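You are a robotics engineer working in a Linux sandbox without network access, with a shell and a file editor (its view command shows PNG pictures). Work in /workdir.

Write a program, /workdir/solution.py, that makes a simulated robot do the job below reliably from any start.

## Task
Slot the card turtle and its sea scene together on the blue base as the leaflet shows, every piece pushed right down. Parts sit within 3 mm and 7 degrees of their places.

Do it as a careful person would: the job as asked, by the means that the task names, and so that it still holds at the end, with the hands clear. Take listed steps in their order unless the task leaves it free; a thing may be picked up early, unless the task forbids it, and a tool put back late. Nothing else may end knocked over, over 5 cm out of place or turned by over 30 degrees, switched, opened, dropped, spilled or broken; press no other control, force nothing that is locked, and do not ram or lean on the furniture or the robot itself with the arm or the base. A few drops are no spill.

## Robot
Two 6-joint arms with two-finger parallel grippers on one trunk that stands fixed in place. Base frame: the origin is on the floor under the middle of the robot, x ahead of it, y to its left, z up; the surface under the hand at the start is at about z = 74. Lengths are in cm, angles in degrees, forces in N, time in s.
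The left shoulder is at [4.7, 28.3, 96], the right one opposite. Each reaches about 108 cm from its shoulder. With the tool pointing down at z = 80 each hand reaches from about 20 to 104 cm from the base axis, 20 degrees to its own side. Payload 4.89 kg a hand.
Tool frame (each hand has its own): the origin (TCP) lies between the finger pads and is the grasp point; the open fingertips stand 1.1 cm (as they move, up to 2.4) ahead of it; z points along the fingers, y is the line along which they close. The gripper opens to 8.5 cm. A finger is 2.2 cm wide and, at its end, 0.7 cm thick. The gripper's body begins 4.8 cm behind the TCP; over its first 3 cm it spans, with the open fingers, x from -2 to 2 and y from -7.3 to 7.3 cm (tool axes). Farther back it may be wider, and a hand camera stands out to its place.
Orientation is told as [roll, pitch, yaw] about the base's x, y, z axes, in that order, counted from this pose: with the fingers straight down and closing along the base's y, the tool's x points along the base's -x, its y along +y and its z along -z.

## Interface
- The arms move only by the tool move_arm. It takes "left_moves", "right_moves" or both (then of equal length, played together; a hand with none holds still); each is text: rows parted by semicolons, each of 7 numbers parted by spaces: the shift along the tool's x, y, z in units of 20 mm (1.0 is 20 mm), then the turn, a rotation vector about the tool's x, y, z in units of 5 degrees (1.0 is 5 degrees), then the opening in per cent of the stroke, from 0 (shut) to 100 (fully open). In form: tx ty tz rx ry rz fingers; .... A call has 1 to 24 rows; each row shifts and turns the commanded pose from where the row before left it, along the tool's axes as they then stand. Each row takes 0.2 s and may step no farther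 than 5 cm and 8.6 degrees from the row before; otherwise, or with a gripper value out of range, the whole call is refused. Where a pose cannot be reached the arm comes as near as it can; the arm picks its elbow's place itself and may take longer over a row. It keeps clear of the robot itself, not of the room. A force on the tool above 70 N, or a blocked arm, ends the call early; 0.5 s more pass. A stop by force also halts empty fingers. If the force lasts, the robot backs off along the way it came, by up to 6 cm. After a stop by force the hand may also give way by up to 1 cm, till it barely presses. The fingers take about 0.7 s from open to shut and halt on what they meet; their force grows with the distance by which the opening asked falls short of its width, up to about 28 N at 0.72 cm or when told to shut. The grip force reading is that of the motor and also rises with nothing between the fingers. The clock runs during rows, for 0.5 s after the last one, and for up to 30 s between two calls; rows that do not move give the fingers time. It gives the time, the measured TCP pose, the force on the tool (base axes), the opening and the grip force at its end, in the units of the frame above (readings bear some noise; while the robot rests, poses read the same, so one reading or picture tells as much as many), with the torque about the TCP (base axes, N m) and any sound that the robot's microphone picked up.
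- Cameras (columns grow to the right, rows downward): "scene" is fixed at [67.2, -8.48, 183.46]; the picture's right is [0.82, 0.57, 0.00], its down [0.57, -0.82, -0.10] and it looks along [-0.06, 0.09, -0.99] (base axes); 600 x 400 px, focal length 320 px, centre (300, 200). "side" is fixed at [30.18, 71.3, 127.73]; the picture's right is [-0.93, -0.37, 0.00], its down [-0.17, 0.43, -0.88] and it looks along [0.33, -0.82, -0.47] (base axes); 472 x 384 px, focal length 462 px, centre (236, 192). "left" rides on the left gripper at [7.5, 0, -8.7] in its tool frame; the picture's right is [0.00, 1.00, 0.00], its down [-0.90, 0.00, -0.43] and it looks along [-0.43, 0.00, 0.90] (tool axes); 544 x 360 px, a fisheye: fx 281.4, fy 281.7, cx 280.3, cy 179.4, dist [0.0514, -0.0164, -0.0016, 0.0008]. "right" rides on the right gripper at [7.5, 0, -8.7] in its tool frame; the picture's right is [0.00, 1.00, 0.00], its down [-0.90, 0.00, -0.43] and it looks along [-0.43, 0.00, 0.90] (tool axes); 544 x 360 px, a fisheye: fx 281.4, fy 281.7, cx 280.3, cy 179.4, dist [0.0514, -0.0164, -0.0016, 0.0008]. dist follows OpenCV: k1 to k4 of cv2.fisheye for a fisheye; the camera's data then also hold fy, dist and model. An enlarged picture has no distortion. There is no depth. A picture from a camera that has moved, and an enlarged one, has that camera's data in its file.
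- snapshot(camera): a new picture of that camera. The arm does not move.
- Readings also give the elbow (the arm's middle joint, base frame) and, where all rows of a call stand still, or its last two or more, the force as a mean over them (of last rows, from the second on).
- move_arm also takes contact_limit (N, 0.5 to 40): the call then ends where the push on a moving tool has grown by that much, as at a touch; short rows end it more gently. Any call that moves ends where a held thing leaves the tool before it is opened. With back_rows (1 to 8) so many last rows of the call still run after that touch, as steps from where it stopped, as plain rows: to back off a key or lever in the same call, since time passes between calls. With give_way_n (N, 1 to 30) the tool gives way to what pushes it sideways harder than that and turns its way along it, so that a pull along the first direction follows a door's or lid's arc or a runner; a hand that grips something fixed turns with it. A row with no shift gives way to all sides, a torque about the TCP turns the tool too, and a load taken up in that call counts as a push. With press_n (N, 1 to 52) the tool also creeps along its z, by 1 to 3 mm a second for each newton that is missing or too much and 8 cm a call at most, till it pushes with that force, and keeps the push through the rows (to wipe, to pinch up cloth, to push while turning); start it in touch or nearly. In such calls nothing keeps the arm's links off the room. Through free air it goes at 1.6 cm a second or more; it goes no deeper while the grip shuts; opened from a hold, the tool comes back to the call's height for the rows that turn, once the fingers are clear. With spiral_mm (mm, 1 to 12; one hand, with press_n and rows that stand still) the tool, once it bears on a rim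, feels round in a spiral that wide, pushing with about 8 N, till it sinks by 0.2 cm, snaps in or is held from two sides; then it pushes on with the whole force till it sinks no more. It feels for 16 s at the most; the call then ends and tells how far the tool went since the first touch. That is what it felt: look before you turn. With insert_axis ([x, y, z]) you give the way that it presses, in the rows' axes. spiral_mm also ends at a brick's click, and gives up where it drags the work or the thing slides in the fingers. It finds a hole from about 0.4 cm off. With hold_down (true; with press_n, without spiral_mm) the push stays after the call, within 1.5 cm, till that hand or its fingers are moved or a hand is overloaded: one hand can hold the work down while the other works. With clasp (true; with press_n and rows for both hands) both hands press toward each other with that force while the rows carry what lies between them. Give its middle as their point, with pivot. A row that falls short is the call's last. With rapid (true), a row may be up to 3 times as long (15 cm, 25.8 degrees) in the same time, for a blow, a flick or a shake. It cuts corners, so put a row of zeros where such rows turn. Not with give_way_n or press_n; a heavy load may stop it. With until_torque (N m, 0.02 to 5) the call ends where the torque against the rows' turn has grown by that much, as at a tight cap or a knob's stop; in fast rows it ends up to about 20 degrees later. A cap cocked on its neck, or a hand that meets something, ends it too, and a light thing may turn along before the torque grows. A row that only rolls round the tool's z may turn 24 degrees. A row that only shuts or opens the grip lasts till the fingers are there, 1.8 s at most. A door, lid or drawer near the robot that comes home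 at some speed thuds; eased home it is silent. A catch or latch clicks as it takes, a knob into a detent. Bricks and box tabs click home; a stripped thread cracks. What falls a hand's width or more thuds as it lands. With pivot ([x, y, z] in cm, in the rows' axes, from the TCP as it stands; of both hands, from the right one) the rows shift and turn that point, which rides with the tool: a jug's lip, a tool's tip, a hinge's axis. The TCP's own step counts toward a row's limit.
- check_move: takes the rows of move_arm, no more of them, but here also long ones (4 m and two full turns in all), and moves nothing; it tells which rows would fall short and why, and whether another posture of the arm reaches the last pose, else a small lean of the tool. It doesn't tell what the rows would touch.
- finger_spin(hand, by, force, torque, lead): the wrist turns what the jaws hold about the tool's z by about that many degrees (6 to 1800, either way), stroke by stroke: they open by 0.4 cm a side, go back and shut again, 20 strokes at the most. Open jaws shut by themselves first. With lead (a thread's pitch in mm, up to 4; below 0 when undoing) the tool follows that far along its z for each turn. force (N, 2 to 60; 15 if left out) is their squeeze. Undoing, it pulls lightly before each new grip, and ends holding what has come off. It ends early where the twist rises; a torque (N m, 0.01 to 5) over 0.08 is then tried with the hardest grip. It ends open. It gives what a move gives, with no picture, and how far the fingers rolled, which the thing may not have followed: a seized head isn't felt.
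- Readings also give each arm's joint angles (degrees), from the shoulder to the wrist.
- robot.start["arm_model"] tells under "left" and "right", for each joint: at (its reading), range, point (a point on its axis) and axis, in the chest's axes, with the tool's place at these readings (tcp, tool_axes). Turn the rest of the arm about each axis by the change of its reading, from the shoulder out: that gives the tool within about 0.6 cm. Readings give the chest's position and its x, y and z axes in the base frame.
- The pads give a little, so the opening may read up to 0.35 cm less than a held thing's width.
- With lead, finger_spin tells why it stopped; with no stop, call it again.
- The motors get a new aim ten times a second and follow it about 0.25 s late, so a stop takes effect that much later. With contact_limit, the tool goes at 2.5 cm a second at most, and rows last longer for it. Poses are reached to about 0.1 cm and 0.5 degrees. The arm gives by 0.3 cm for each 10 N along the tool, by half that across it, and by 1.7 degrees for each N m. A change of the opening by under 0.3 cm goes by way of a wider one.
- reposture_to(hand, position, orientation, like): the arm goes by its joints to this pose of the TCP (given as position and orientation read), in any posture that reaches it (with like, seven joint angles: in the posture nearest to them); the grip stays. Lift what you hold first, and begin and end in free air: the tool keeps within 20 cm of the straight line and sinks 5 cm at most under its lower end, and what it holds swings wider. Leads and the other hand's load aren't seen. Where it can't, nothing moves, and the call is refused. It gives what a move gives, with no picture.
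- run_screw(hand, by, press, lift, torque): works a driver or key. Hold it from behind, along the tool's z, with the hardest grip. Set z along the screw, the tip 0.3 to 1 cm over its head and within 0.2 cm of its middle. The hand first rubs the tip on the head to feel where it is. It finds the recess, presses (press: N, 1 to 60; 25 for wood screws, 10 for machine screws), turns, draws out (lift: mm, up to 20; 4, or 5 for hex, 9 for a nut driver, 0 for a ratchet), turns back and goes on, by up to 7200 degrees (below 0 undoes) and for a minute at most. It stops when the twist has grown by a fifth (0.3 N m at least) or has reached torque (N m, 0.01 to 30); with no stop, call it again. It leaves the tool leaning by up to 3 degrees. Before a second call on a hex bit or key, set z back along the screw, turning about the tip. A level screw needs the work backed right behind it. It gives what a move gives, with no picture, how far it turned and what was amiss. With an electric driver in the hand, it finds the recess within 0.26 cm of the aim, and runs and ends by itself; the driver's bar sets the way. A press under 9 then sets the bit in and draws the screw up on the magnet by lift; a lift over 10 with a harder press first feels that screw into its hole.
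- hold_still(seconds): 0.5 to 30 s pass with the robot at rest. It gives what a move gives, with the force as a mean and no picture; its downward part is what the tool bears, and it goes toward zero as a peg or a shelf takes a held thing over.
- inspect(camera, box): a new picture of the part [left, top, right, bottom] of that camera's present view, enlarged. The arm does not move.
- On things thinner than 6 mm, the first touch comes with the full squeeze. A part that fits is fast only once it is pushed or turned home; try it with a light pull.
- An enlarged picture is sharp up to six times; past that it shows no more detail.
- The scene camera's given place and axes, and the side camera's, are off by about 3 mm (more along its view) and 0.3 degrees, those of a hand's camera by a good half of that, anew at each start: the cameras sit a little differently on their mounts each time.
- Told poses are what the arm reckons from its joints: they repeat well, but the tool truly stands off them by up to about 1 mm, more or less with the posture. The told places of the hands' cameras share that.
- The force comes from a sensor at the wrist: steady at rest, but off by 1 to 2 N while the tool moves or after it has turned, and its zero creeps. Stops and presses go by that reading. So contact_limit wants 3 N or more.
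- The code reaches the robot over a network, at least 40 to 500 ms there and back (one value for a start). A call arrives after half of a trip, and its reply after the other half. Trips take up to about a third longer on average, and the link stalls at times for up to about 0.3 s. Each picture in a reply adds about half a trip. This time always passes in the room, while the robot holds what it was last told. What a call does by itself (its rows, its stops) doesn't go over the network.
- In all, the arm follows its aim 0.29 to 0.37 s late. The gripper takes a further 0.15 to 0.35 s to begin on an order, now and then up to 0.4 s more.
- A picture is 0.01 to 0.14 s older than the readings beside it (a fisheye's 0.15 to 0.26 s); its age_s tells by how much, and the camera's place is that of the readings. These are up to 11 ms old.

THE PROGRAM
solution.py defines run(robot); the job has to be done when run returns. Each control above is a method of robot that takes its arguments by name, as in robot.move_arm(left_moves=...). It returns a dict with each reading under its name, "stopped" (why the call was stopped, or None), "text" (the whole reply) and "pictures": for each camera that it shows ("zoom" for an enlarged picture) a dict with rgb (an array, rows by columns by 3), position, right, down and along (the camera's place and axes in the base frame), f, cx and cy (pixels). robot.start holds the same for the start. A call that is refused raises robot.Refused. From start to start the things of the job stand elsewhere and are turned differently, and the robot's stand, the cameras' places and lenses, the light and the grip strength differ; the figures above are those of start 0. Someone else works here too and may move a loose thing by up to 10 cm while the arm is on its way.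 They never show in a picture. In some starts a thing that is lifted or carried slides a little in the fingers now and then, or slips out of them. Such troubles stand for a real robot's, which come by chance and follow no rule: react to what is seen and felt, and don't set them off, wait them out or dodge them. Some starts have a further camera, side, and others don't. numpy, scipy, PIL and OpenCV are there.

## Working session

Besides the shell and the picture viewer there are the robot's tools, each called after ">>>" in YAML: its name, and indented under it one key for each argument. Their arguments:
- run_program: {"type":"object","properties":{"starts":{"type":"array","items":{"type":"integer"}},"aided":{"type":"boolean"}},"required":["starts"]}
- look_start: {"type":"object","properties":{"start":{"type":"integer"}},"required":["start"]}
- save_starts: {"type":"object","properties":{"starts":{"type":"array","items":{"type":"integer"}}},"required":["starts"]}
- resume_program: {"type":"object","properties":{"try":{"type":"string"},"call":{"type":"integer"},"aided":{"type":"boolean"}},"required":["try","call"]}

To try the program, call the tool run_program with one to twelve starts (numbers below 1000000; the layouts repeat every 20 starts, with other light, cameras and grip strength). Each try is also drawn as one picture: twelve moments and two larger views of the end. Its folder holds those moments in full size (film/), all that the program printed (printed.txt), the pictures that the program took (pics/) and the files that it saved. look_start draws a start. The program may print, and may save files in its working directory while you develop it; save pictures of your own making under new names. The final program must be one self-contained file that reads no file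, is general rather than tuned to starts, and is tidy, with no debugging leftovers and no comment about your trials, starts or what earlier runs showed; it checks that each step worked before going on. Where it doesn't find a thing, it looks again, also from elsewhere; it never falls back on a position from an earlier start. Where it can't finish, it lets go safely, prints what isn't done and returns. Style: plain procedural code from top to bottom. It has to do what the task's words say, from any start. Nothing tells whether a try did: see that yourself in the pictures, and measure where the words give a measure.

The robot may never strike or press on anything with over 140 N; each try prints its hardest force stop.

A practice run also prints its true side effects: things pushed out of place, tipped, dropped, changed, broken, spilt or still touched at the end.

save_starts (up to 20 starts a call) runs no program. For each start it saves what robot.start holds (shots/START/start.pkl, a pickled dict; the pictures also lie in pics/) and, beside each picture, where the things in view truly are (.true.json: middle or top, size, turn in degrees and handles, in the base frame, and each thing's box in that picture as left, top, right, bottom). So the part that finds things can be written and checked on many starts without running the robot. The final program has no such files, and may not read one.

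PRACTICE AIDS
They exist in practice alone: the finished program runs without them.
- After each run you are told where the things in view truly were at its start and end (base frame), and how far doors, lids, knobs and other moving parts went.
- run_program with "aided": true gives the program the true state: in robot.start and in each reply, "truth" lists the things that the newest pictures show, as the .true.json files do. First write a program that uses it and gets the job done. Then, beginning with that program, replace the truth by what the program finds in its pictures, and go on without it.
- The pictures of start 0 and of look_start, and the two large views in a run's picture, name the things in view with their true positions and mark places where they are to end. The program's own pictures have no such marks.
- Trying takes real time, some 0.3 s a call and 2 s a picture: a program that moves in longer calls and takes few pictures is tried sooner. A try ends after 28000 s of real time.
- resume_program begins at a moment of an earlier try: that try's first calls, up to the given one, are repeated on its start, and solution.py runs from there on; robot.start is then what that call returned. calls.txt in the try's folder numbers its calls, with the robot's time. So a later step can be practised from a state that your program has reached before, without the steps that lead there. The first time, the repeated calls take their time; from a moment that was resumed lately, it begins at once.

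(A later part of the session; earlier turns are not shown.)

```bash
cd /workdir && wc -l src/*.py dev/*.py && cat src/a_geometry.py src/b_kit.py
```

```text
    73 src/a_geometry.py
   184 src/b_kit.py
   132 src/c_robot.py
   107 src/d_base.py
   177 src/e_vision.py
   100 src/f_clear.py
   168 src/g_grips.py
   158 src/h_look.py
   176 src/i_handle.py
   128 src/j_run.py
    47 dev/ba.py
    50 dev/common.py
    19 dev/data.py
    26 dev/e1.py
    43 dev/e2.py
    17 dev/e3.py
    70 dev/e4.py
    28 dev/e5.py
    67 dev/lib0.py
    79 dev/log.py
     8 dev/t_anchor.py
     7 dev/t_arm.py
    26 dev/t_avg.py
    14 dev/t_cal.py
    32 dev/t_col.py
    20 dev/t_fit.py
    12 dev/t_hand.py
    15 dev/t_plan.py
    15 dev/t_survey.py
    11 dev/t_tray.py
    21 dev/trace.py
    30 dev/trace2.py
    20 dev/viz.py
  2080 total
"""Builds the card turtle and its sea scene on the blue base.

Poses are 4 x 4 matrices. Unless said otherwise they are in the frame of the blue base: the origin
is the middle of its top, x runs from the turtle's head to its tail, y from the front edge to the
back and z up. Lengths are in cm, angles in degrees.
"""
from functools import cache
from itertools import permutations
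from types import SimpleNamespace

import cv2
import numpy as np
from scipy import ndimage
from scipy.optimize import least_squares
from scipy.spatial.transform import Rotation

HANDS = ("left", "right")
SIDE = {"left": -1, "right": 1}
OTHER = {"left": "right", "right": "left"}
STROKE = 8.5
SHUT, AJAR, READY, TAKING = 0.0, 1.0, 1.7, 2.2  # openings of the fingers


class Trouble(Exception):
    """A step did not go as it should."""


# ---------------------------------------------------------------- geometry

def pose(position=(0, 0, 0), axes=np.eye(3)):
    result = np.eye(4)
    result[:3, :3], result[:3, 3] = axes, position
    return result


def shift(x, y, z):
    return pose((x, y, z))


def turn(axis, angle):
    return pose(axes=Rotation.from_euler(axis, angle, degrees=True).as_matrix())


def nudge(six):
    """The pose for a shift and a rotation vector, given as six numbers."""
    return pose(six[:3], Rotation.from_rotvec(six[3:], degrees=True).as_matrix())


def difference(a, b):
    """The six numbers that nudge pose a, along its own axes, to pose b."""
    step = inverse(a) @ b
    return np.r_[step[:3, 3], Rotation.from_matrix(step[:3, :3]).as_rotvec(degrees=True)]


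def inverse(a):
    return np.linalg.inv(a)


def place(a, points):
    return np.asarray(points, float) @ a[:3, :3].T + a[:3, 3]


def pointing_down(yaw, lean=0):
    """Tool axes with the fingers down and the camera in front, then leant back and turned."""
    return turn("z", yaw - 90) @ turn("y", lean) @ turn("x", 180)


def plane_grid(xs, ys):
    return np.stack([*np.meshgrid(xs, ys), np.zeros((len(ys), len(xs)))], -1)


def box_around(low, high):
    return np.array([(x, y, z) for x in (low[0], high[0]) for y in (low[1], high[1]) for z in (low[2], high[2])])


# ---------------------------------------------------------------- the kit
# A piece has its own frame: x along the card, y up from the line on which it stands, z out of its face.

WORK_HEIGHT = 76.0  # first guess of the base's top above the floor
BASE_SIZE = (27.0, 22.5)
TABLE = -2.3
# What stands on the table, from low to high: the ranges of |x| and of |y| that it covers, and its top.
TRAY = [
    (0, 41.0, 0, 13.7, -1.15),  # the board under everything
    (9.5, 14.8, 7.4, 12.5, -0.3),  # the stops at the base's corners
    (0, 13.6, 0, 11.35, 0),  # the base
    (17.1, 41.0, 0, 13.7, 0),  # the racks
]
CARD = 0.3
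TAB_DEPTH = 0.95
GROOVE_DEPTH = 1.0  # the arches have no tabs and stand in grooves of the racks
SLOT_CHAMFER = 0.13
UPRIGHT = turn("x", 90)
CELL = 0.04  # grid on which the shapes are drawn
CORNER = np.array([-10.0, -3.0])

# The leaflet's steps in their order; in each the pieces and their places on the base.
STEPS = [
    [("short rib", 0, 3), ("long rib", 0, 0), ("short rib", 0, -3)],
    [("large arch", 0, 0), ("medium arch", -2.7, 0), ("medium arch", 2.7, 0), ("small arch", -5.4, 0), ("small arch", 5.4, 0)],
    [("head", -10.1, 0), ("tail", 9.6, 0)],
    [("large flipper", -4.6, 7.3), ("small flipper", 5, 7.3), ("large flipper", -4.6, -7.3), ("small flipper", 5, -7.3)],
    [("sign", 0, 10.1), ("seaweed", -10.8, 10.1), ("seaweed", 10.8, 10.1)],
    [("coral", 0.4, -10.1), ("starfish", -10.8, -10.1), ("fish", 10.6, -10.1)],
]
LEAFLET = [entry for step in STEPS for entry in step]

# The dark line printed just inside each figure's edge; of a symmetric figure, its right half.
FIGURES = {
    "head": [
        1.53, .11, 1.25, 1.96, .71, 3.64, 1.15, 4.43, 1.15, 4.82, 1, 5.2, .42, 5.71, -.14, 5.92, -.93, 5.96,
        -1.41, 5.87, -1.79, 5.71, -2.23, 5.38, -2.47, 5.01, -2.55, 4.66, -2.48, 4.26, -2.04, 3.7, -1.21, 3.26,
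        -.65, 1.63, -.47, .57, -.58, .42, -1.31, .36, -1.33, .11],
    "tail": [1.04, .11, 1.04, .49, 1.41, 2.76, .25, 2, -1.16, 1.59, -1.17, .11],
    "large flipper": [
        1.41, .12, 1.45, .32, 1.39, .58, 1.48, 1.35, 1.64, 2.07, 1.91, 2.43, 2.68, 3.04, 2.75, 3.18, 1.96, 3.31,
        1.06, 3.3, -.08, 3.19, -1.07, 2.92, -1.69, 2.57, -2.05, 2.26, -2.35, 1.88, -2.51, 1.39, -2.43, .73,
        -2.21, .36, -1.84, .11],
    "small flipper": [
        1.03, .13, 1.16, 1.13, 1.74, 2.08, 1.72, 2.18, 1.42, 2.39, .93, 2.5, .08, 2.43, -.58, 2.19, -1.08, 1.8,
        -1.47, 1.2, -1.49, .75, -1.33, .31, -1.09, .11],
    "fish": [
        .52, 1.01, .57, 1.29, .67, 1.42, 1.19, 1.55, 1.81, 1.92, 2.01, 2.2, 2.07, 2.51, 1.91, 2.92, 1.44, 3.29,
        .72, 3.51, .08, 3.51, -.67, 3.27, -.99, 3.05, -1.3, 2.71, -1.5, 2.76, -2.14, 3.14, -2.16, 1.84,
        -2.06, 1.82, -1.45, 2.22, -1.27, 2.23, -.59, 1.6, -.54, 1.02],
    "starfish": [1.21, .11, 1.33, .26, 1.08, 1.53, 2.02, 2.39, 2.04, 2.52, 1.88, 2.63, .68, 2.75, .12, 3.94, 0, 3.99],
    "coral": [
        1.14, .12, 1.14, .37, .89, .47, .79, .71, .89, .87, 1.34, 1.18, 1.64, 1.67, 1.89, 2.71, 1.8, 2.97,
        1.55, 3.06, 1.34, 2.94, 1.06, 1.87, .94, 1.66, .68, 1.46, .5, 1.52, .4, 1.68, .4, 3.59, .34, 3.78,
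        .21, 3.89, 0, 3.97],
    "seaweed": [
        1.15, .12, 1.15, .36, .99, .54, .99, .73, 1.28, 1.14, 1.55, 2.19, 2.23, 3.31, 2.28, 3.73, 2.17, 4.59,
        2.08, 4.56, 1.09, 2.29, .86, 2.22, .63, 2.5, .57, 2.65, .61, 3.01, 1.02, 3.6, .65, 4.37, .69, 4.67,
        1.05, 5.19, 1.02, 5.35, .66, 5.85, .62, 6.24, .92, 6.83, .55, 7.41, .45, 7.73, .62, 8.31, .6, 8.51,
        .18, 9.26, 0, 9.4],
    "sign": [
        1.33, .12, 1.33, .37, .97, .38, .76, .61, .76, 7.45, .92, 7.63, 4.26, 7.63, 4.5, 7.68, 4.72, 7.83,
        4.88, 8.1, 4.92, 8.5, 4.92, 10.46, 4.82, 10.73, 4.66, 10.93, 4.26, 11.1, 0, 11.1],
}

# The shell's pieces are slices of one dome: half width, half depth, the slice's offset, and its slits.
RIB_SLITS, ARCH_SLITS = (-5.4, -2.7, 0, 2.7, 5.4), (-3, 0, 3)
SLICES = {
    "long rib": (7.8, 5.8, 0, RIB_SLITS), "short rib": (7.8, 5.8, 3, RIB_SLITS),
    "large arch": (5.8, 7.8, 0, ARCH_SLITS), "medium arch": (5.8, 7.8, 2.7, ARCH_SLITS),
    "small arch": (5.8, 7.8, 5.4, ARCH_SLITS),
}

# Each kind's colour and the width of its tab.
PIECES = {
    "long rib": ("teal", 4.4), "short rib": ("green", 3.6),
    "large arch": ("yellow", 0), "medium arch": ("orange", 0), "small arch": ("brown", 0),
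    "head": ("lime", 2.2), "tail": ("lime", 1.6), "large flipper": ("lime", 2.4), "small flipper": ("lime", 1.6),
    "sign": ("white", 2.2), "seaweed": ("teal", 1.8),
    "starfish": ("red", 1.8), "coral": ("pink", 1.8), "fish": ("purple", 1.8),
}
SLOTS = [(x, y, PIECES[name][1] + 0.06) for name, x, y in LEAFLET if PIECES[name][1]]


def ground(points):
    """The height of the tray or the table under the points."""
    x, y = np.abs(points[..., 0]), np.abs(points[..., 1])
    height = np.full(x.shape, TABLE, np.float32)
    for x_from, x_to, y_from, y_to, top in TRAY:
        height[(x >= x_from) & (x < x_to) & (y >= y_from) & (y < y_to)] = top
    return height


def draw(mask, points, value=1, margin=0):
    corners = [np.int32(np.round((np.asarray(points) - CORNER) / CELL * 16))]
    cv2.fillPoly(mask, corners, value, shift=4)
    if margin:
        cv2.polylines(mask, corners, True, value, round(2 * margin / CELL) - 1, shift=4)


def rectangle(left, right, bottom, top):
    return [(left, bottom), (right, bottom), (right, top), (left, top)]


def draw_slice(mask, name):
    """Draws a piece of the shell, and returns the hexagons printed on it."""
    width, depth, offset, slits = SLICES[name]
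    scale = np.sqrt(1 - (offset / depth) ** 2)
    angles = np.linspace(0, np.pi, 60)
    dome = np.c_[width * scale * np.cos(angles), 1.8 + 5 * scale * np.sin(angles)]
    draw(mask, [(width * scale, 0), *dome, (-width * scale, 0)])
    for x in slits:
        half = np.interp(x, *dome[::-1].T) / 2
        draw(mask, rectangle(x - 0.17, x + 0.17, *((half, 8) if "rib" in name else (-1, half))), 0)
    borders = np.array([-width * scale, *slits, width * scale])
    hexagon = 0.8 * np.array([(np.sin(a), np.cos(a)) for a in np.radians(np.arange(0, 361, 60))])
    columns = [(a + b) / 2 for a, b in zip(borders, borders[1:]) if b - a > 2]
    return [hexagon + (x, y) for x in columns for y in (1.3, 3.2, 5.1) if y + 0.8 < np.interp(x, *dome[::-1].T)]


def draw_figure(mask, name):
    """Draws one of the figures, and returns the line printed on it."""
    line = np.reshape(FIGURES[name], (-1, 2))
    if line[-1, 0] == 0:
        line = np.r_[line, line[-2::-1] * (-1, 1)]
    draw(mask, line, margin=0.12)
    return [line if name == "fish" else np.r_[line, line[:1]]]


def along_line(line, spacing):
    length = np.r_[0, np.cumsum(np.linalg.norm(np.diff(line, axis=0), axis=1))]
    marks = np.arange(spacing / 2, length[-1], spacing)
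    return np.c_[np.interp(marks, length, line[:, 0]), np.interp(marks, length, line[:, 1]), 0 * marks]


def signed_distance(mask):
    """For each cell, how far it is outside the drawn shape."""
    return np.float32(ndimage.distance_transform_edt(mask == 0) - ndimage.distance_transform_edt(mask)) * CELL


def contour(mask):
    found = max(cv2.findContours(np.uint8(mask), cv2.RETR_EXTERNAL, cv2.CHAIN_APPROX_NONE)[0], key=len)
    corners = cv2.approxPolyDP(found, 1.0, True)[:, 0] * CELL + CORNER
    return np.pad(np.r_[corners, corners[:1]], ((0, 0), (0, 1)))


def dots(mask, spacing):
    """Evenly spread points of a drawn shape."""
    cells = np.int32(plane_grid(*(np.arange(0, size - 1, spacing / CELL) for size in mask.shape[::-1])).reshape(-1, 3))
    return cells[mask[cells[:, 1], cells[:, 0]] > 0] * CELL + (*CORNER, 0)


def make_kind(name):
    """The shape of one kind of piece, and the points by which it is recognised."""
    colour, tab = PIECES[name]
    painted = np.zeros((425, 501), np.uint8)
    lines = draw_slice(painted, name) if name in SLICES else draw_figure(painted, name)
    mask = painted.copy()
    if name == "fish":
        draw(mask, rectangle(-1.28, 1.28, 0, 0.55))
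        draw(mask, rectangle(-0.64, 0.64, 0, 1))
    if tab:
        draw(mask, rectangle(-tab / 2, tab / 2, -TAB_DEPTH, 0))
    if name == "sign":
        draw(painted, rectangle(-1, 1, 0.6, 7.6), 0)
    for hexagon in lines if name in SLICES else []:
        draw(painted, hexagon, 0)
    if tab and name != "fish":
        draw(painted, rectangle(-tab / 2, tab / 2, -TAB_DEPTH, 0.3))
    distance, core = signed_distance(mask), signed_distance(painted) < -0.15
    outline, inside = contour(mask), dots(core, CELL * np.sqrt(core.sum() / 110))
    ring = along_line(contour(distance < 0.3), 0.35)
    lines = np.concatenate([along_line(line, 0.27 if name in SLICES else 0.15) for line in lines])
    # The white sign is first picked out by its red writing.
    marks = (("red", "pink"), plane_grid((-1, 0, 1), (8.7, 10.3)).reshape(-1, 3)) if name == "sign" else ((colour,), inside)
    return SimpleNamespace(
        name=name, tab=tab, colour=colour, marks=marks, inside=inside, ring=ring, lines=lines,
        outline=outline, area=dots(mask, 0.2), cloud=np.r_[along_line(outline, 0.3), dots(distance < -0.4, 0.8)],
        middle=(outline.min(0) + outline.max(0)) / 2, symmetric=name in SLICES or FIGURES[name][-2] == 0)


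KINDS = {name: make_kind(name) for name in PIECES}
```

```bash
cd /workdir && cat src/c_robot.py src/d_base.py
```

```text
# ---------------------------------------------------------------- moving the arms

def told_pose(reading, hand):
    """The measured tool pose in the robot's frame."""
    axes = Rotation.from_euler("xyz", reading[hand + "_orientation"], degrees=True).as_matrix()
    return pose(reading[hand + "_position"], axes @ np.diag([-1.0, 1.0, -1.0]))


def tool(job, hand):
    return inverse(job.base[hand]) @ told_pose(job.reading, hand)


def aim(job, hand):
    """The pose that the arm was last told to take."""
    return inverse(job.base[hand]) @ job.aim[hand]


def measure_arm(start, hand):
    model = start["arm_model"][hand]
    root, _, _, elbow, wrist, bend, roll = np.array(model["point"])
    across = np.array(model["axis"][1])
    links = [np.linalg.norm(np.cross(link, across)) for link in (elbow - root, wrist - elbow)]
    centre = bend + np.array(model["axis"][5]) * ((roll - bend) @ model["axis"][5])
    return SimpleNamespace(root=root + start["chest position"], length=sum(links), offset=abs((roll - root) @ across),
                           wrist=np.linalg.norm(centre - bend), hand=np.linalg.norm(model["tcp"] - centre))


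def posture(job, hand, goal):
    """For a tool pose: the reach that the arm has to spare, the sine of the wrist's bend, and its roll."""
    arm, goal = job.arm[hand], job.base[hand] @ goal
    centre = place(goal, (0, 0, -arm.hand)) - arm.root
    bearing = np.arctan2(centre[1], centre[0]) - SIDE[hand] * np.arcsin(min(1, arm.offset / np.hypot(*centre[:2])))
    across = np.array([-np.sin(bearing), np.cos(bearing), 0])
    axis = np.cross(goal[:3, 2], across)
    bend = np.linalg.norm(axis)
    spare = arm.length - np.linalg.norm(np.cross(centre - arm.wrist * axis / bend, across))
    return SimpleNamespace(spare=spare, bend=bend, roll=np.degrees(np.arctan2(axis @ goal[:3, 1], -axis @ goal[:3, 0])))


def in_reach(job, hand, *goals):
    postures = (posture(job, hand, goal) for goal in goals)
    return all(0.3 < arm.spare < 65 and arm.bend > 0.4 and abs(arm.roll) < 165 for arm in postures)


def sweep(job, hand, start, end, step):
    """Evenly spaced poses after the start up to the end, turning the way that the wrist can roll."""
    twist = posture(job, hand, end).roll - posture(job, hand, start).roll
    swing = difference(start, end @ turn("z", -twist))
    angle = np.linalg.norm(swing[3:] + (0, 0, twist)) + 0.1 * abs(twist)
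    count = int(max(1, np.ceil(np.linalg.norm(swing[:3]) / step), np.ceil(angle / 8)))
    return [start @ nudge(swing * i / count) @ turn("z", twist * i / count) for i in range(1, count + 1)]


def drive(job, hand, goals, opening=None, step=4.5, rest=0, **options):
    """Moves one hand through the goals, and returns why it stopped early, if it did."""
    if opening is not None:
        job.opening[hand] = opening
    path = [aim(job, hand)]
    for goal in goals:
        path += sweep(job, hand, path[-1], goal, step)
    path += path[-1:] * rest
    steps = [difference(a, b) / [2, 2, 2, 5, 5, 5] for a, b in zip(path, path[1:])]
    rows = [" ".join("%.4f" % value for value in (*row, 100 * job.opening[hand] / STROKE)) for row in steps]
    for first in range(0, len(rows), 24):
        job.reading = job.robot.move_arm(**{hand + "_moves": ";".join(rows[first:first + 24])}, **options)
        if job.reading["stopped"]:
            break
    # Rows are relative, so keep the reckoned aim tied to the readings without copying their play.
    error = difference(path[-1], tool(job, hand))
    plain = not job.reading["stopped"] and "press_n" not in options and np.linalg.norm(error[:3]) < 0.2
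    job.aim[hand] = job.base[hand] @ path[-1] @ nudge(error * (0.3 if plain else 1.0))
    return job.reading["stopped"]


def move(job, hand, *goals, **options):
    """A move through free air."""
    stopped = drive(job, hand, goals, **options)
    if stopped:
        raise Trouble("the %s hand %s" % (hand, stopped))
    if goals and np.linalg.norm(goals[-1][:3, 3] - tool(job, hand)[:3, 3]) > 1.5:
        raise Trouble("the %s hand did not get there" % hand)


# ---------------------------------------------------------------- cameras

def camera_pose(picture):
    axes = Rotation.from_matrix(np.column_stack([picture["right"], picture["down"], picture["along"]]))
    return pose(picture["position"], axes.as_matrix())


def project(view, points):
    """Pixel places of points; the middle of the top left pixel is (0, 0)."""
    lens, to_camera = view.lens, np.float32(inverse(view.pose))
    x, y, z = np.moveaxis(np.asarray(points) @ to_camera[:3, :3].T + to_camera[:3, 3], -1, 0)
    scale = 1 / np.maximum(z, 1e-3)
    if lens.get("model") == "fisheye":
        radius = np.hypot(x, y) + 1e-9
        angle = np.arctan2(radius, z)
        scale = angle * np.polyval([*lens["dist"][::-1], 1], angle ** 2) / radius
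    return np.stack([lens["cx"] + lens["f"] * x * scale, lens["cy"] + lens.get("fy", lens["f"]) * y * scale], -1) - 0.5


def sample(image, pixels, outside=0):
    """The image's values at the given pixel places, which may have any shape."""
    flat = np.asarray(pixels, np.float32).reshape(-1, 2)
    padded = np.pad(flat, ((0, -len(flat) % 1024), (0, 0))).reshape(-1, 1024, 2)
    values = cv2.remap(image, padded, None, cv2.INTER_LINEAR, borderValue=(outside,) * 4)
    return values.reshape(-1, *image.shape[2:])[:len(flat)].reshape(*np.shape(pixels)[:-1], *image.shape[2:])


def viewpoint(job, hand, target, distance, yaw, lean, above=10):
    """The tool pose that shows the target at that distance, so many degrees above the picture's middle."""
    axes = pointing_down(yaw, lean)
    spot = place(job.mount[hand] @ turn("x", above), (0, 0, distance))
    return shift(*(np.asarray(target) - place(axes, spot))) @ axes


def photograph(job, hand, points):
    """An enlarged picture of the points from where the hand is."""
    lens = job.robot.start["pictures"][hand]
    size = np.array(lens["rgb"].shape[1::-1])
    pixels = project(SimpleNamespace(pose=tool(job, hand) @ job.mount[hand], lens=lens), points)
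    low, high = pixels.min(0), pixels.max(0)
    half = np.clip((high - low).max() / 2, 45, size.min() / 2)
    middle = np.clip((low + high) / 2, half, size - half)
    box = [int(value) for value in (*(middle - half), *(middle + half))]
    picture = job.robot.inspect(camera=hand, box=box)["pictures"]["zoom"]
    told = camera_pose(picture)
    return SimpleNamespace(rgb=picture["rgb"], lens=picture, told=told,
                           pose=inverse(job.base[hand]) @ told @ job.mount_error[hand])


# ---------------------------------------------------------------- finding the base

# Views as distance, yaw towards the hand's own side, lean, and angle above the middle of the picture.
CALIBRATION_VIEWS = [
    (34, 0, -10, 10), (34, 90, -10, 10), (36, 60, 20, 10), (34, 0, 20, 10), (34, -70, -10, 10), (36, 35, 15, -12),
    (38, 30, 0, 10), (32, -30, 0, 10), (30, 120, 0, 10),
]


def blue_board(rgb):
    """Labels the blue regions of a picture, with their holes filled."""
    hue, saturation, value = np.moveaxis(cv2.cvtColor(cv2.GaussianBlur(rgb, (0, 0), 1), cv2.COLOR_RGB2HSV), -1, 0)
    blue = (hue > 88) & (hue < 118) & (saturation > 55) & (value > 45)
    return ndimage.label(ndimage.binary_fill_holes(blue))


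def base_in(picture):
    """The rough pose of the blue base in the robot's frame, if the picture shows all of it."""
    xs, ys = np.arange(20, 120, 0.2), np.arange(-70, 70, 0.2)
    view = SimpleNamespace(pose=camera_pose(picture), lens=picture)
    labels, count = blue_board(sample(picture["rgb"], project(view, plane_grid(xs, ys) + (0, 0, WORK_HEIGHT))))
    for label in range(1, count + 1):
        rows, columns = np.nonzero(labels == label)
        centre, size, angle = cv2.minAreaRect(np.float32(np.c_[xs[columns], ys[rows]]))
        if size[0] < size[1]:
            size, angle = size[::-1], angle + 90
        if np.allclose(size, BASE_SIZE, rtol=0.15) and len(rows) * 0.2 ** 2 > 0.85 * size[0] * size[1]:
            return shift(*centre, WORK_HEIGHT) @ turn("z", angle % 180 - 180)
    return None


def find_base(job):
    """Clears the view and finds the base, from above or else with the hands' cameras."""
    for hand in HANDS:
        move(job, hand, shift(41 * SIDE[hand], 38, 106) @ pointing_down(0), opening=SHUT)
    found = base_in(job.robot.snapshot(camera="scene")["pictures"]["scene"])
    for hand, ahead in [(hand, ahead) for ahead in (45, 65) for hand in HANDS]:
        if found is None:
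            rest = aim(job, hand)
            move(job, hand, shift(8 * SIDE[hand], ahead, 116) @ pointing_down(0))
            found = base_in(job.robot.snapshot(camera=hand)["pictures"][hand])
            move(job, hand, rest)
    if found is None:
        raise Trouble("the blue base is not to be seen")
    job.base = dict.fromkeys(HANDS, found)


def slots_in(view):
    """Pairs each slot of the base that the view shows with its pixel place."""
    xs, ys = np.arange(-16, 16, 0.05), np.arange(-14, 14, 0.05)
    grid = plane_grid(xs, ys) - (0, 0, SLOT_CHAMFER)
    flat = sample(view.rgb, project(view, grid))
    labels, count = blue_board(flat)
    if not count:
        return []
    board = labels == 1 + np.argmax(np.bincount(labels.ravel())[1:])
    blue = np.ascontiguousarray(flat[..., 2])
    shade = blue / np.maximum(cv2.medianBlur(blue, 41), 1.0)
    labels, count = ndimage.label((shade < 0.6) & board)
    pairs = []
    for label in range(1, count + 1):
        weights = np.clip((0.75 - shade) / 0.3, 0, 1) * ndimage.binary_dilation(labels == label, iterations=2)
        middle = np.tensordot(weights, grid, 2) / weights.sum()
        length = np.sqrt(12 * (weights * (grid[..., 0] - middle[0]) ** 2).sum() / weights.sum())
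        x, y, slot_length = min(SLOTS, key=lambda slot: np.hypot(*(middle[:2] - slot[:2])))
        if np.hypot(middle[0] - x, middle[1] - y) < 1.4 and abs(length - slot_length) < 0.4:
            pairs.append(((x, y, -SLOT_CHAMFER), project(view, middle)))
    return pairs


def adjust(job, hand, sightings):
    """Fits the camera's place on the hand and the base's pose to the slots seen so far."""
    start = job.base[hand]

    def misses(values):
        base, mount, play = start @ nudge(values[:6]), nudge(values[6:12]), values[12:].reshape(-1, 6)
        result = []
        for (view, pairs), loose in zip(sightings, play):
            moved = SimpleNamespace(pose=inverse(base) @ view.told @ mount @ nudge(loose), lens=view.lens)
            result.append((project(moved, [pair[0] for pair in pairs]) - [pair[1] for pair in pairs]).ravel() / 0.3)
        tilt = np.degrees(base[:2, 2]) / 0.04
        return np.concatenate([*result, tilt, values[6:12] / np.repeat([0.12, 0.2], 3), play.ravel() / 0.04])

    fit = least_squares(misses, np.zeros(12 + 6 * len(sightings)), loss="soft_l1")
    job.base[hand], job.mount_error[hand] = start @ nudge(fit.x[:6]), nudge(fit.x[6:12])
    return np.median(np.abs(fit.fun))


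def calibrate(job, hand):
    """Learns where this arm finds the base, how its camera sits and how it renders colours, from the empty base."""
    sightings, miss = [], np.inf
    for distance, yaw, lean, above in CALIBRATION_VIEWS:
        goal = viewpoint(job, hand, (0, 0, 0), distance, SIDE[hand] * yaw, lean, above)
        if len(sightings) == 6 or not in_reach(job, hand, goal):
            continue
        move(job, hand, goal, opening=STROKE, rest=2)
        view = photograph(job, hand, box_around((-13, -11.5, 0), (13, 11.5, 0)))
        pairs = slots_in(view)
        if len(pairs) >= 9:
            sightings.append((view, pairs))
            miss = adjust(job, hand, sightings)
    if len(sightings) < 3 or miss > 2.5:
        raise Trouble("the %s hand's camera cannot make out the slots of the base" % hand)
    board = plane_grid(range(-10, 11), range(-9, 10)).reshape(-1, 3)
    job.balance[hand] = BASE_BLUE / np.median(np.concatenate([sample(view.rgb, project(view, board)) for view, _ in sightings]), 0)
```

```bash
cd /workdir && cat src/e_vision.py src/f_clear.py
```

```text
# ---------------------------------------------------------------- recognising the pieces

BASE_BLUE = (92, 152, 198)  # every picture is balanced so that the base has this colour
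# Hues as (log red/green, log blue/yellow). Paler prints on a piece count as no colour in particular.
HUES = [
    ("teal", -0.82, 0.37), ("green", -0.57, -0.33), ("lime", -0.29, -0.54), ("lime", -0.31, -0.38),
    ("yellow", 0.1, -1.05), ("orange", 0.45, -0.97), ("brown", 0.34, -0.45), ("red", 0.87, -0.5),
    ("pink", 0.4, -0.04), ("purple", 0.29, 0.4), ("white", -0.02, 0), ("wood", 0.11, -0.3), ("wood", 0.17, -0.42),
    ("blue", -0.47, 0.48), ("blue", -0.6, 0.58), ("pale", -0.55, 0.22), ("pale", -0.43, -0.5), ("pale", 0.04, -0.6),
    ("pale", 0.26, -0.68), ("pale", 0.22, -0.5), ("pale", -0.7, 0.8),
]
SURE = 0.45  # the least quality of a fit that counts as the piece
COLOURS = ["dark"] + [hue[0] for hue in HUES]


def analyse(view, balance):
    """Adds to the view the colour of each pixel and a map of its thin dark lines."""
    level = np.log(cv2.GaussianBlur(np.float32(view.rgb), (0, 0), 0.9) * np.float32(balance) + 8)
    a, b = level[..., 0] - level[..., 1], level[..., 2] - level[..., :2].mean(-1)
    view.colour = 1 + np.argmin([(a - x) ** 2 + 0.5 * (b - y) ** 2 for _, x, y in HUES], 0)
    view.colour[(level.max(-1) < 3.7) | (has_colour(view, "white") & (level.mean(-1) < 4.75))] = 0
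    grey = np.log(cv2.GaussianBlur(np.float32(view.rgb).max(-1), (0, 0), 0.7) + 8)
    darker = cv2.morphologyEx(grey, cv2.MORPH_BLACKHAT, cv2.getStructuringElement(cv2.MORPH_ELLIPSE, (7, 7)))
    view.lines = np.maximum(darker - 0.03, 0)


def has_colour(view, *names):
    return np.isin(COLOURS, names)[view.colour]


def silhouette(view, piece):
    """The pixels that a piece covers, with a little to spare."""
    mask = np.zeros(view.rgb.shape[:2], np.uint8)
    for face in (-CARD / 2, CARD / 2):
        corners = [np.int32(np.clip(project(view, place(piece.pose, piece.kind.outline + (0, 0, face))), -9000, 9000))]
        cv2.fillPoly(mask, corners, 1)
        cv2.polylines(mask, corners, True, 1, 7)
    return mask > 0


def evidence(view, kind, others):
    """Adds to a copy of the view maps, from blurred to sharp, of what speaks for the piece at each pixel.

    The layers are: its colour (+1) against the background (-1), its colour alone, its printed lines, and
    where it could be seen at all. What the fingers and the other known pieces cover counts neither way.
    """
    own, marks = has_colour(view, kind.colour), has_colour(view, *kind.marks[0])
    background = has_colour(view, "wood", "blue", "white") & ~own
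    visible = ~ndimage.binary_opening(has_colour(view, "dark"), iterations=3)
    near = cv2.dilate(np.uint8(own), np.ones((9, 9))) > 0
    lines = view.lines * near
    lines = np.minimum(lines / max(0.08, np.percentile(lines[near], 97) if near.any() else 0), 1.2)
    for piece in others:
        covered = silhouette(view, piece)
        background &= ~covered
        visible &= own | ~covered
        if piece.kind.colour in kind.marks[0] or (piece.kind.colour, kind.colour) == ("green", "lime"):
            marks &= ~covered
        if piece.kind.colour == kind.colour or (piece.kind.colour, kind.colour) == ("green", "lime"):
            own &= ~covered
            lines = np.where(covered, lines / 2, lines)
    layers = np.float32(np.dstack([own * 1.0 - background, own, lines, visible]))
    maps = [cv2.GaussianBlur(layers, (0, 0), blur) * np.float32([1, 1, gain, 1]) for blur, gain in ((4, 2), (2, 1.5), (0.8, 1))]
    return SimpleNamespace(pose=view.pose, lens=view.lens, maps=maps, marks=cv2.GaussianBlur(np.float32(marks), (0, 0), 2))


def match(views, sharpness, kind, poses, stride=1):
    """For each of the poses: how well the piece's colour and its lines agree with the views, and how much shows."""
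    groups = [points[::stride] for points in (kind.inside, kind.ring, kind.lines)]
    parts = np.cumsum([len(points) for points in groups[:2]])
    poses = np.float32(poses)
    where = np.float32(np.concatenate(groups)) @ poses[:, :3, :3].transpose(0, 2, 1) + poses[:, None, :3, 3]
    shown = where[..., 2] > ground(where) - 0.05
    total = np.zeros((3, len(poses)))
    for view in views:
        sight = view.pose[:3, 3] - where[:, :parts[0]].mean(1)
        facing = (sight * poses[:, :3, 2]).sum(1) / np.linalg.norm(sight, axis=1)
        face = np.float32(np.sign(facing) * CARD / 2)[:, None, None] * poses[:, None, :3, 2]
        inside, ring, lines = np.split(sample(view.maps[sharpness], project(view, where + face)) * shown[..., None], parts, 1)
        total += np.abs(facing) * [inside[..., 0].mean(1) - ring[..., 1].mean(1), *lines[..., 2:].mean(1).T]
    return total / len(views)


def nudges(sixes):
    result = np.tile(np.eye(4), (len(sixes), 1, 1))
    result[:, :3, 3] = sixes[:, :3]
    result[:, :3, :3] = Rotation.from_rotvec(sixes[:, 3:], degrees=True).as_matrix()
    return result


def fit(views, kind, guess, spread, pivot=(0, 0, 0), rounds=(4, 4, 6), count=160):
    """The pose near the guess that agrees best with the views, with its score and the score for what shows of it.

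    The spread tells how far off the guess may be along and about the piece's own axes at the pivot.
    """
    random = np.random.default_rng(0)
    before, after = guess @ shift(*pivot), shift(*-np.asarray(pivot, float))
    mean, scatter = np.zeros(6), np.eye(6)
    for sharpness in np.repeat([0, 1, 2], rounds):
        tries = np.r_[[mean], random.multivariate_normal(mean, scatter, count)]
        colour, lines, _ = match(views, sharpness, kind, before @ nudges(tries * spread) @ after)
        best = tries[np.argsort(0.001 * (tries ** 2).sum(1) - colour - 1.5 * lines)[:count // 8]]
        scatter = 0.25 * scatter + 0.75 * (best - mean).T @ (best - mean) / len(best)
        mean = best.mean(0)
    result = before @ nudge(mean * spread) @ after
    colour, lines, visible = match(views, 2, kind, result[None])[:, 0]
    score = colour + 1.5 * lines
    return SimpleNamespace(kind=kind, pose=result, score=score, quality=score / max(visible, 0.15), colour=colour, visible=visible)


def best_fits(views, kind, poses, spread, count):
    """Fits from the most promising of many poses, the best first."""
    for stride, keep in ((6, 2000), (1, 300)):
        scores = np.concatenate([(1, 1.5, 0) @ match(views, 0, kind, part, stride) for part in np.array_split(poses, 12)])
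        poses = poses[np.argsort(-scores)[:keep]]
    fits, corners = [], box_around(kind.outline.min(0), kind.outline.max(0))
    while len(fits) < count and len(poses):
        fits.append(fit(views, kind, poses[0], spread, kind.middle))
        for tried in (poses[0], fits[-1].pose):
            poses = poses[np.abs((poses - tried)[:, :3] @ np.c_[corners, np.ones(8)].T).max((1, 2)) > 1.5]
    return sorted(fits, key=lambda found: -found.score)


def coloured_spots(views, low, high, count, random):
    """Random points between the corners low and high at which the views agree on the piece's colour."""
    spots = np.float32(random.uniform(low, high, (400000, 3)))
    spots = spots[spots[:, 2] > ground(spots)]
    votes = np.mean([sample(view.marks, project(view, spots)) for view in views], 0, dtype=float) ** 5 + 1e-12
    return spots[random.choice(len(spots), count, p=votes / votes.sum())]


def poses_at(spots, kind, poses, random):
    """The poses, each shifted so that some coloured point of the piece lies at its spot."""
    marks = random.choice(kind.marks[1], len(spots))
    poses[:, :3, 3] = spots - np.einsum("nij,nj->ni", poses[:, :3, :3], marks)
    return poses


def find_standing(views, kind, low, high):
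    """Fits of a piece that stands in a slot of a rack, facing either way."""
    random = np.random.default_rng(0)
    poses = random.choice([UPRIGHT, turn("z", 180) @ UPRIGHT][:2 - kind.symmetric], 12000)
    poses = poses_at(coloured_spots(views, low, high, len(poses), random), kind, poses, random)
    poses[:, 2, 3] = 0 if kind.tab else -GROOVE_DEPTH
    return best_fits(views, kind, poses, (0.3, 0, 0.3, 0.7, 0.7, 0), 3)


def find_fallen(views, kind, low, high, count=8):
    """The best fit of a piece that may stand, lean or lie in any way."""
    random = np.random.default_rng(0)
    poses = np.tile(np.eye(4), (90000, 1, 1))
    poses[:, :3, :3] = Rotation.random(len(poses), random).as_matrix()
    flat = np.c_[random.choice([0, 180], 15000), random.uniform(0, 360, 15000)]
    poses[:15000, :3, :3] = Rotation.from_euler("xz", flat, degrees=True).as_matrix()
    poses[15000:18000] = random.choice([turn("z", angle) @ UPRIGHT for angle in (0, 90, 180, 270)], 3000)
    poses = poses_at(coloured_spots(views, low, high, len(poses), random), kind, poses, random)
    found = best_fits(views, kind, poses, (0.4, 0.4, 0.4, 8, 8, 8), count)[0]
    return fit(views, kind, found.pose, (0.15, 0.15, 0.15, 3, 3, 3), kind.middle, rounds=(0, 3, 9))


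def find_in_rack(views, wanted, known, low, high):
    """The wanted pieces that the views show standing between low and high; the clearest is taken first."""
    wanted, found, best = list(wanted), [], {}
    while wanted:
        for name in sorted(set(wanted) - set(best)):
            best[name] = find_standing([evidence(view, KINDS[name], known + found) for view in views], KINDS[name], low, high)
        spots = [piece.pose[:3, 3] for piece in known + found]
        fits = [one for name in wanted for one in best[name]
                if one.quality > SURE and all(np.linalg.norm(one.pose[:3, 3] - spot) > 4 for spot in spots)]
        if not fits:
            break
        found.append(max(fits, key=lambda one: one.score))
        wanted.remove(found[-1].kind.name)
        best = {name: fits for name, fits in best.items() if found[-1].kind.colour not in KINDS[name].marks[0]}
    return found


# ---------------------------------------------------------------- keeping clear

MARGIN = 1.0  # kept free around a travelling hand
SLIDE = 0.9  # and this much more under a piece, which may slide in the fingers
LANES = np.arange(-8.7, 15, 1.45)  # lines along which a piece may be carried past the others


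def fingertip(opening):
    """How far the fingertips stand ahead of the TCP; the fingers swing forward as they shut."""
    return np.sqrt(5.75 ** 2 - (opening / 2 - 0.55) ** 2) - 3.33


def hand_boxes(opening):
    """Boxes that hold the hand: in the tool's axes the range of x, the range of |y| and the front in z."""
    half, tip = opening / 2, fingertip(opening)
    fingers = [(-1.1, 1.1, half, half + 0.7, tip), (-1.1, 1.1, half, half + 1.3, tip - 0.7), (-1.4, 1.4, -9, half + 1.7, tip - 3.8)]
    links = [(-width, width, -9, np.interp(back + 1, (4.8, 9.2), (3.05 + 1.07 * half, 6.3 + 0.3 * half)), tip - back)
             for back, width in ((4.4, 1.4), (5.3, 1.4), (6.2, 2), (7.2, 2), (8.2, 2))]
    camera, wrist = (-5.5, 10, -9, 3.8, -8.4), (-6, 6, -9, 6, -19)
    return np.array([*fingers, *links, camera, wrist])


def hand_points(opening):
    """Points spread over the hand, in the tool's axes."""
    return np.array([(x, side * y, z) for left, right, inner, outer, front in hand_boxes(opening) for side in (-1, 1)
                     for x in np.linspace(left, right, 3) for y in (max(inner, outer / 3), outer)
                     for z in np.linspace(front, front - right - 2, 4)])


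def gap(goal, boxes, points):
    """The least room between the points and the boxes at a tool pose; the boxes reach back without end."""
    x, y, z = place(inverse(goal), points).T[:, :, None]
    left, right, inner, outer, front = boxes.T
    return np.maximum.reduce([left - x, x - right, inner - np.abs(y), np.abs(y) - outer, z - front]).min(initial=9) - CARD / 2


def gap_to_ground(goal, boxes):
    corners = boxes[:, [(x, y, 4) for x in (0, 1) for y in (2, 3)]].reshape(-1, 3).clip((-99, 0, -99))
    corners = place(goal, np.r_[corners, corners * (1, -1, 1)])
    return (corners[:, 2] - ground(corners)).min()


def is_clear(goal, boxes, points):
    return gap_to_ground(goal, boxes) > MARGIN and gap(goal, boxes, points) > MARGIN


def others(job, piece=None):
    """The pieces, but for this one, that stand or lie in known places."""
    return [other for other in job.pieces if other is not piece and other.pose is not None]


def obstacles(job, hand=None, but=None):
    """Points of all that is in the way of a hand: the pieces and the other hand."""
    clouds = [place(piece.pose, piece.kind.cloud) for piece in others(job, but)]
    if hand:
        clouds.append(place(tool(job, OTHER[hand]), hand_points(job.opening[OTHER[hand]])))
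    return np.concatenate([np.zeros((0, 3)), *clouds])


def travel(job, hand, goal, opening=None, load=None):
    """Takes a hand, and the piece that it holds, up, along the lowest clear way and down to the goal."""
    start, points = aim(job, hand), obstacles(job, hand)
    boxes = np.r_[hand_boxes(job.opening[hand]), hand_boxes(job.opening[hand] if opening is None else opening)]
    lanes = [None]
    if load:
        x, y, z = place(inverse(load.grip.pose), load.kind.outline).T
        boxes = np.r_[hand_boxes(job.opening[hand]), [(x.min(), x.max(), -9, np.abs(y).max(), z.max() + SLIDE)]]
        lanes += sorted(LANES, key=lambda y: abs(y - start[1, 3]) + abs(y - goal[1, 3]) + 0.1 * abs(y - goal[1, 3]))
    for level in np.arange(min(start[2, 3], goal[2, 3]), 40):
        first, last = (shift(0, 0, max(0, level - end[2, 3])) @ end for end in (start, goal))
        if not (is_clear(first, boxes, points) and is_clear(last, boxes, points)):
            continue
        for lane in lanes:
            bends = [] if lane is None else [shift(0, lane - end[1, 3], level - end[2, 3]) @ end for end in (first, last)]
            way = [first, *bends, last]
            if in_reach(job, hand, *way[1:]) and all(
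                    is_clear(step, boxes, points) for a, b in zip(way, way[1:]) for step in sweep(job, hand, a, b, 2)):
                for corner in [*way, goal]:
                    if np.abs(aim(job, hand) - corner).max() > 0.2 or corner is goal:
                        move(job, hand, corner, opening=None if corner is first else opening, rest=2 * (corner is goal))
                return
    raise Trouble("the %s hand has no clear way" % hand)


def backed_off(job, hand, goal, opening):
    """The nearest pose behind the goal, along the tool's axis, from which the hand is free to travel."""
    boxes, points = hand_boxes(opening), obstacles(job)
    for back in np.arange(2, 14, 0.5):
        behind = goal @ shift(0, 0, -back)
        if all(is_clear(shift(0, 0, rise) @ behind, boxes, points) for rise in (0, 2, 5)):
            break
    return behind


def park(job, hand):
    goal = shift(37 * SIDE[hand], -14, 25) @ pointing_down(0)
    if np.abs(aim(job, hand) - goal).max() > 0.5:
        travel(job, hand, goal)
```

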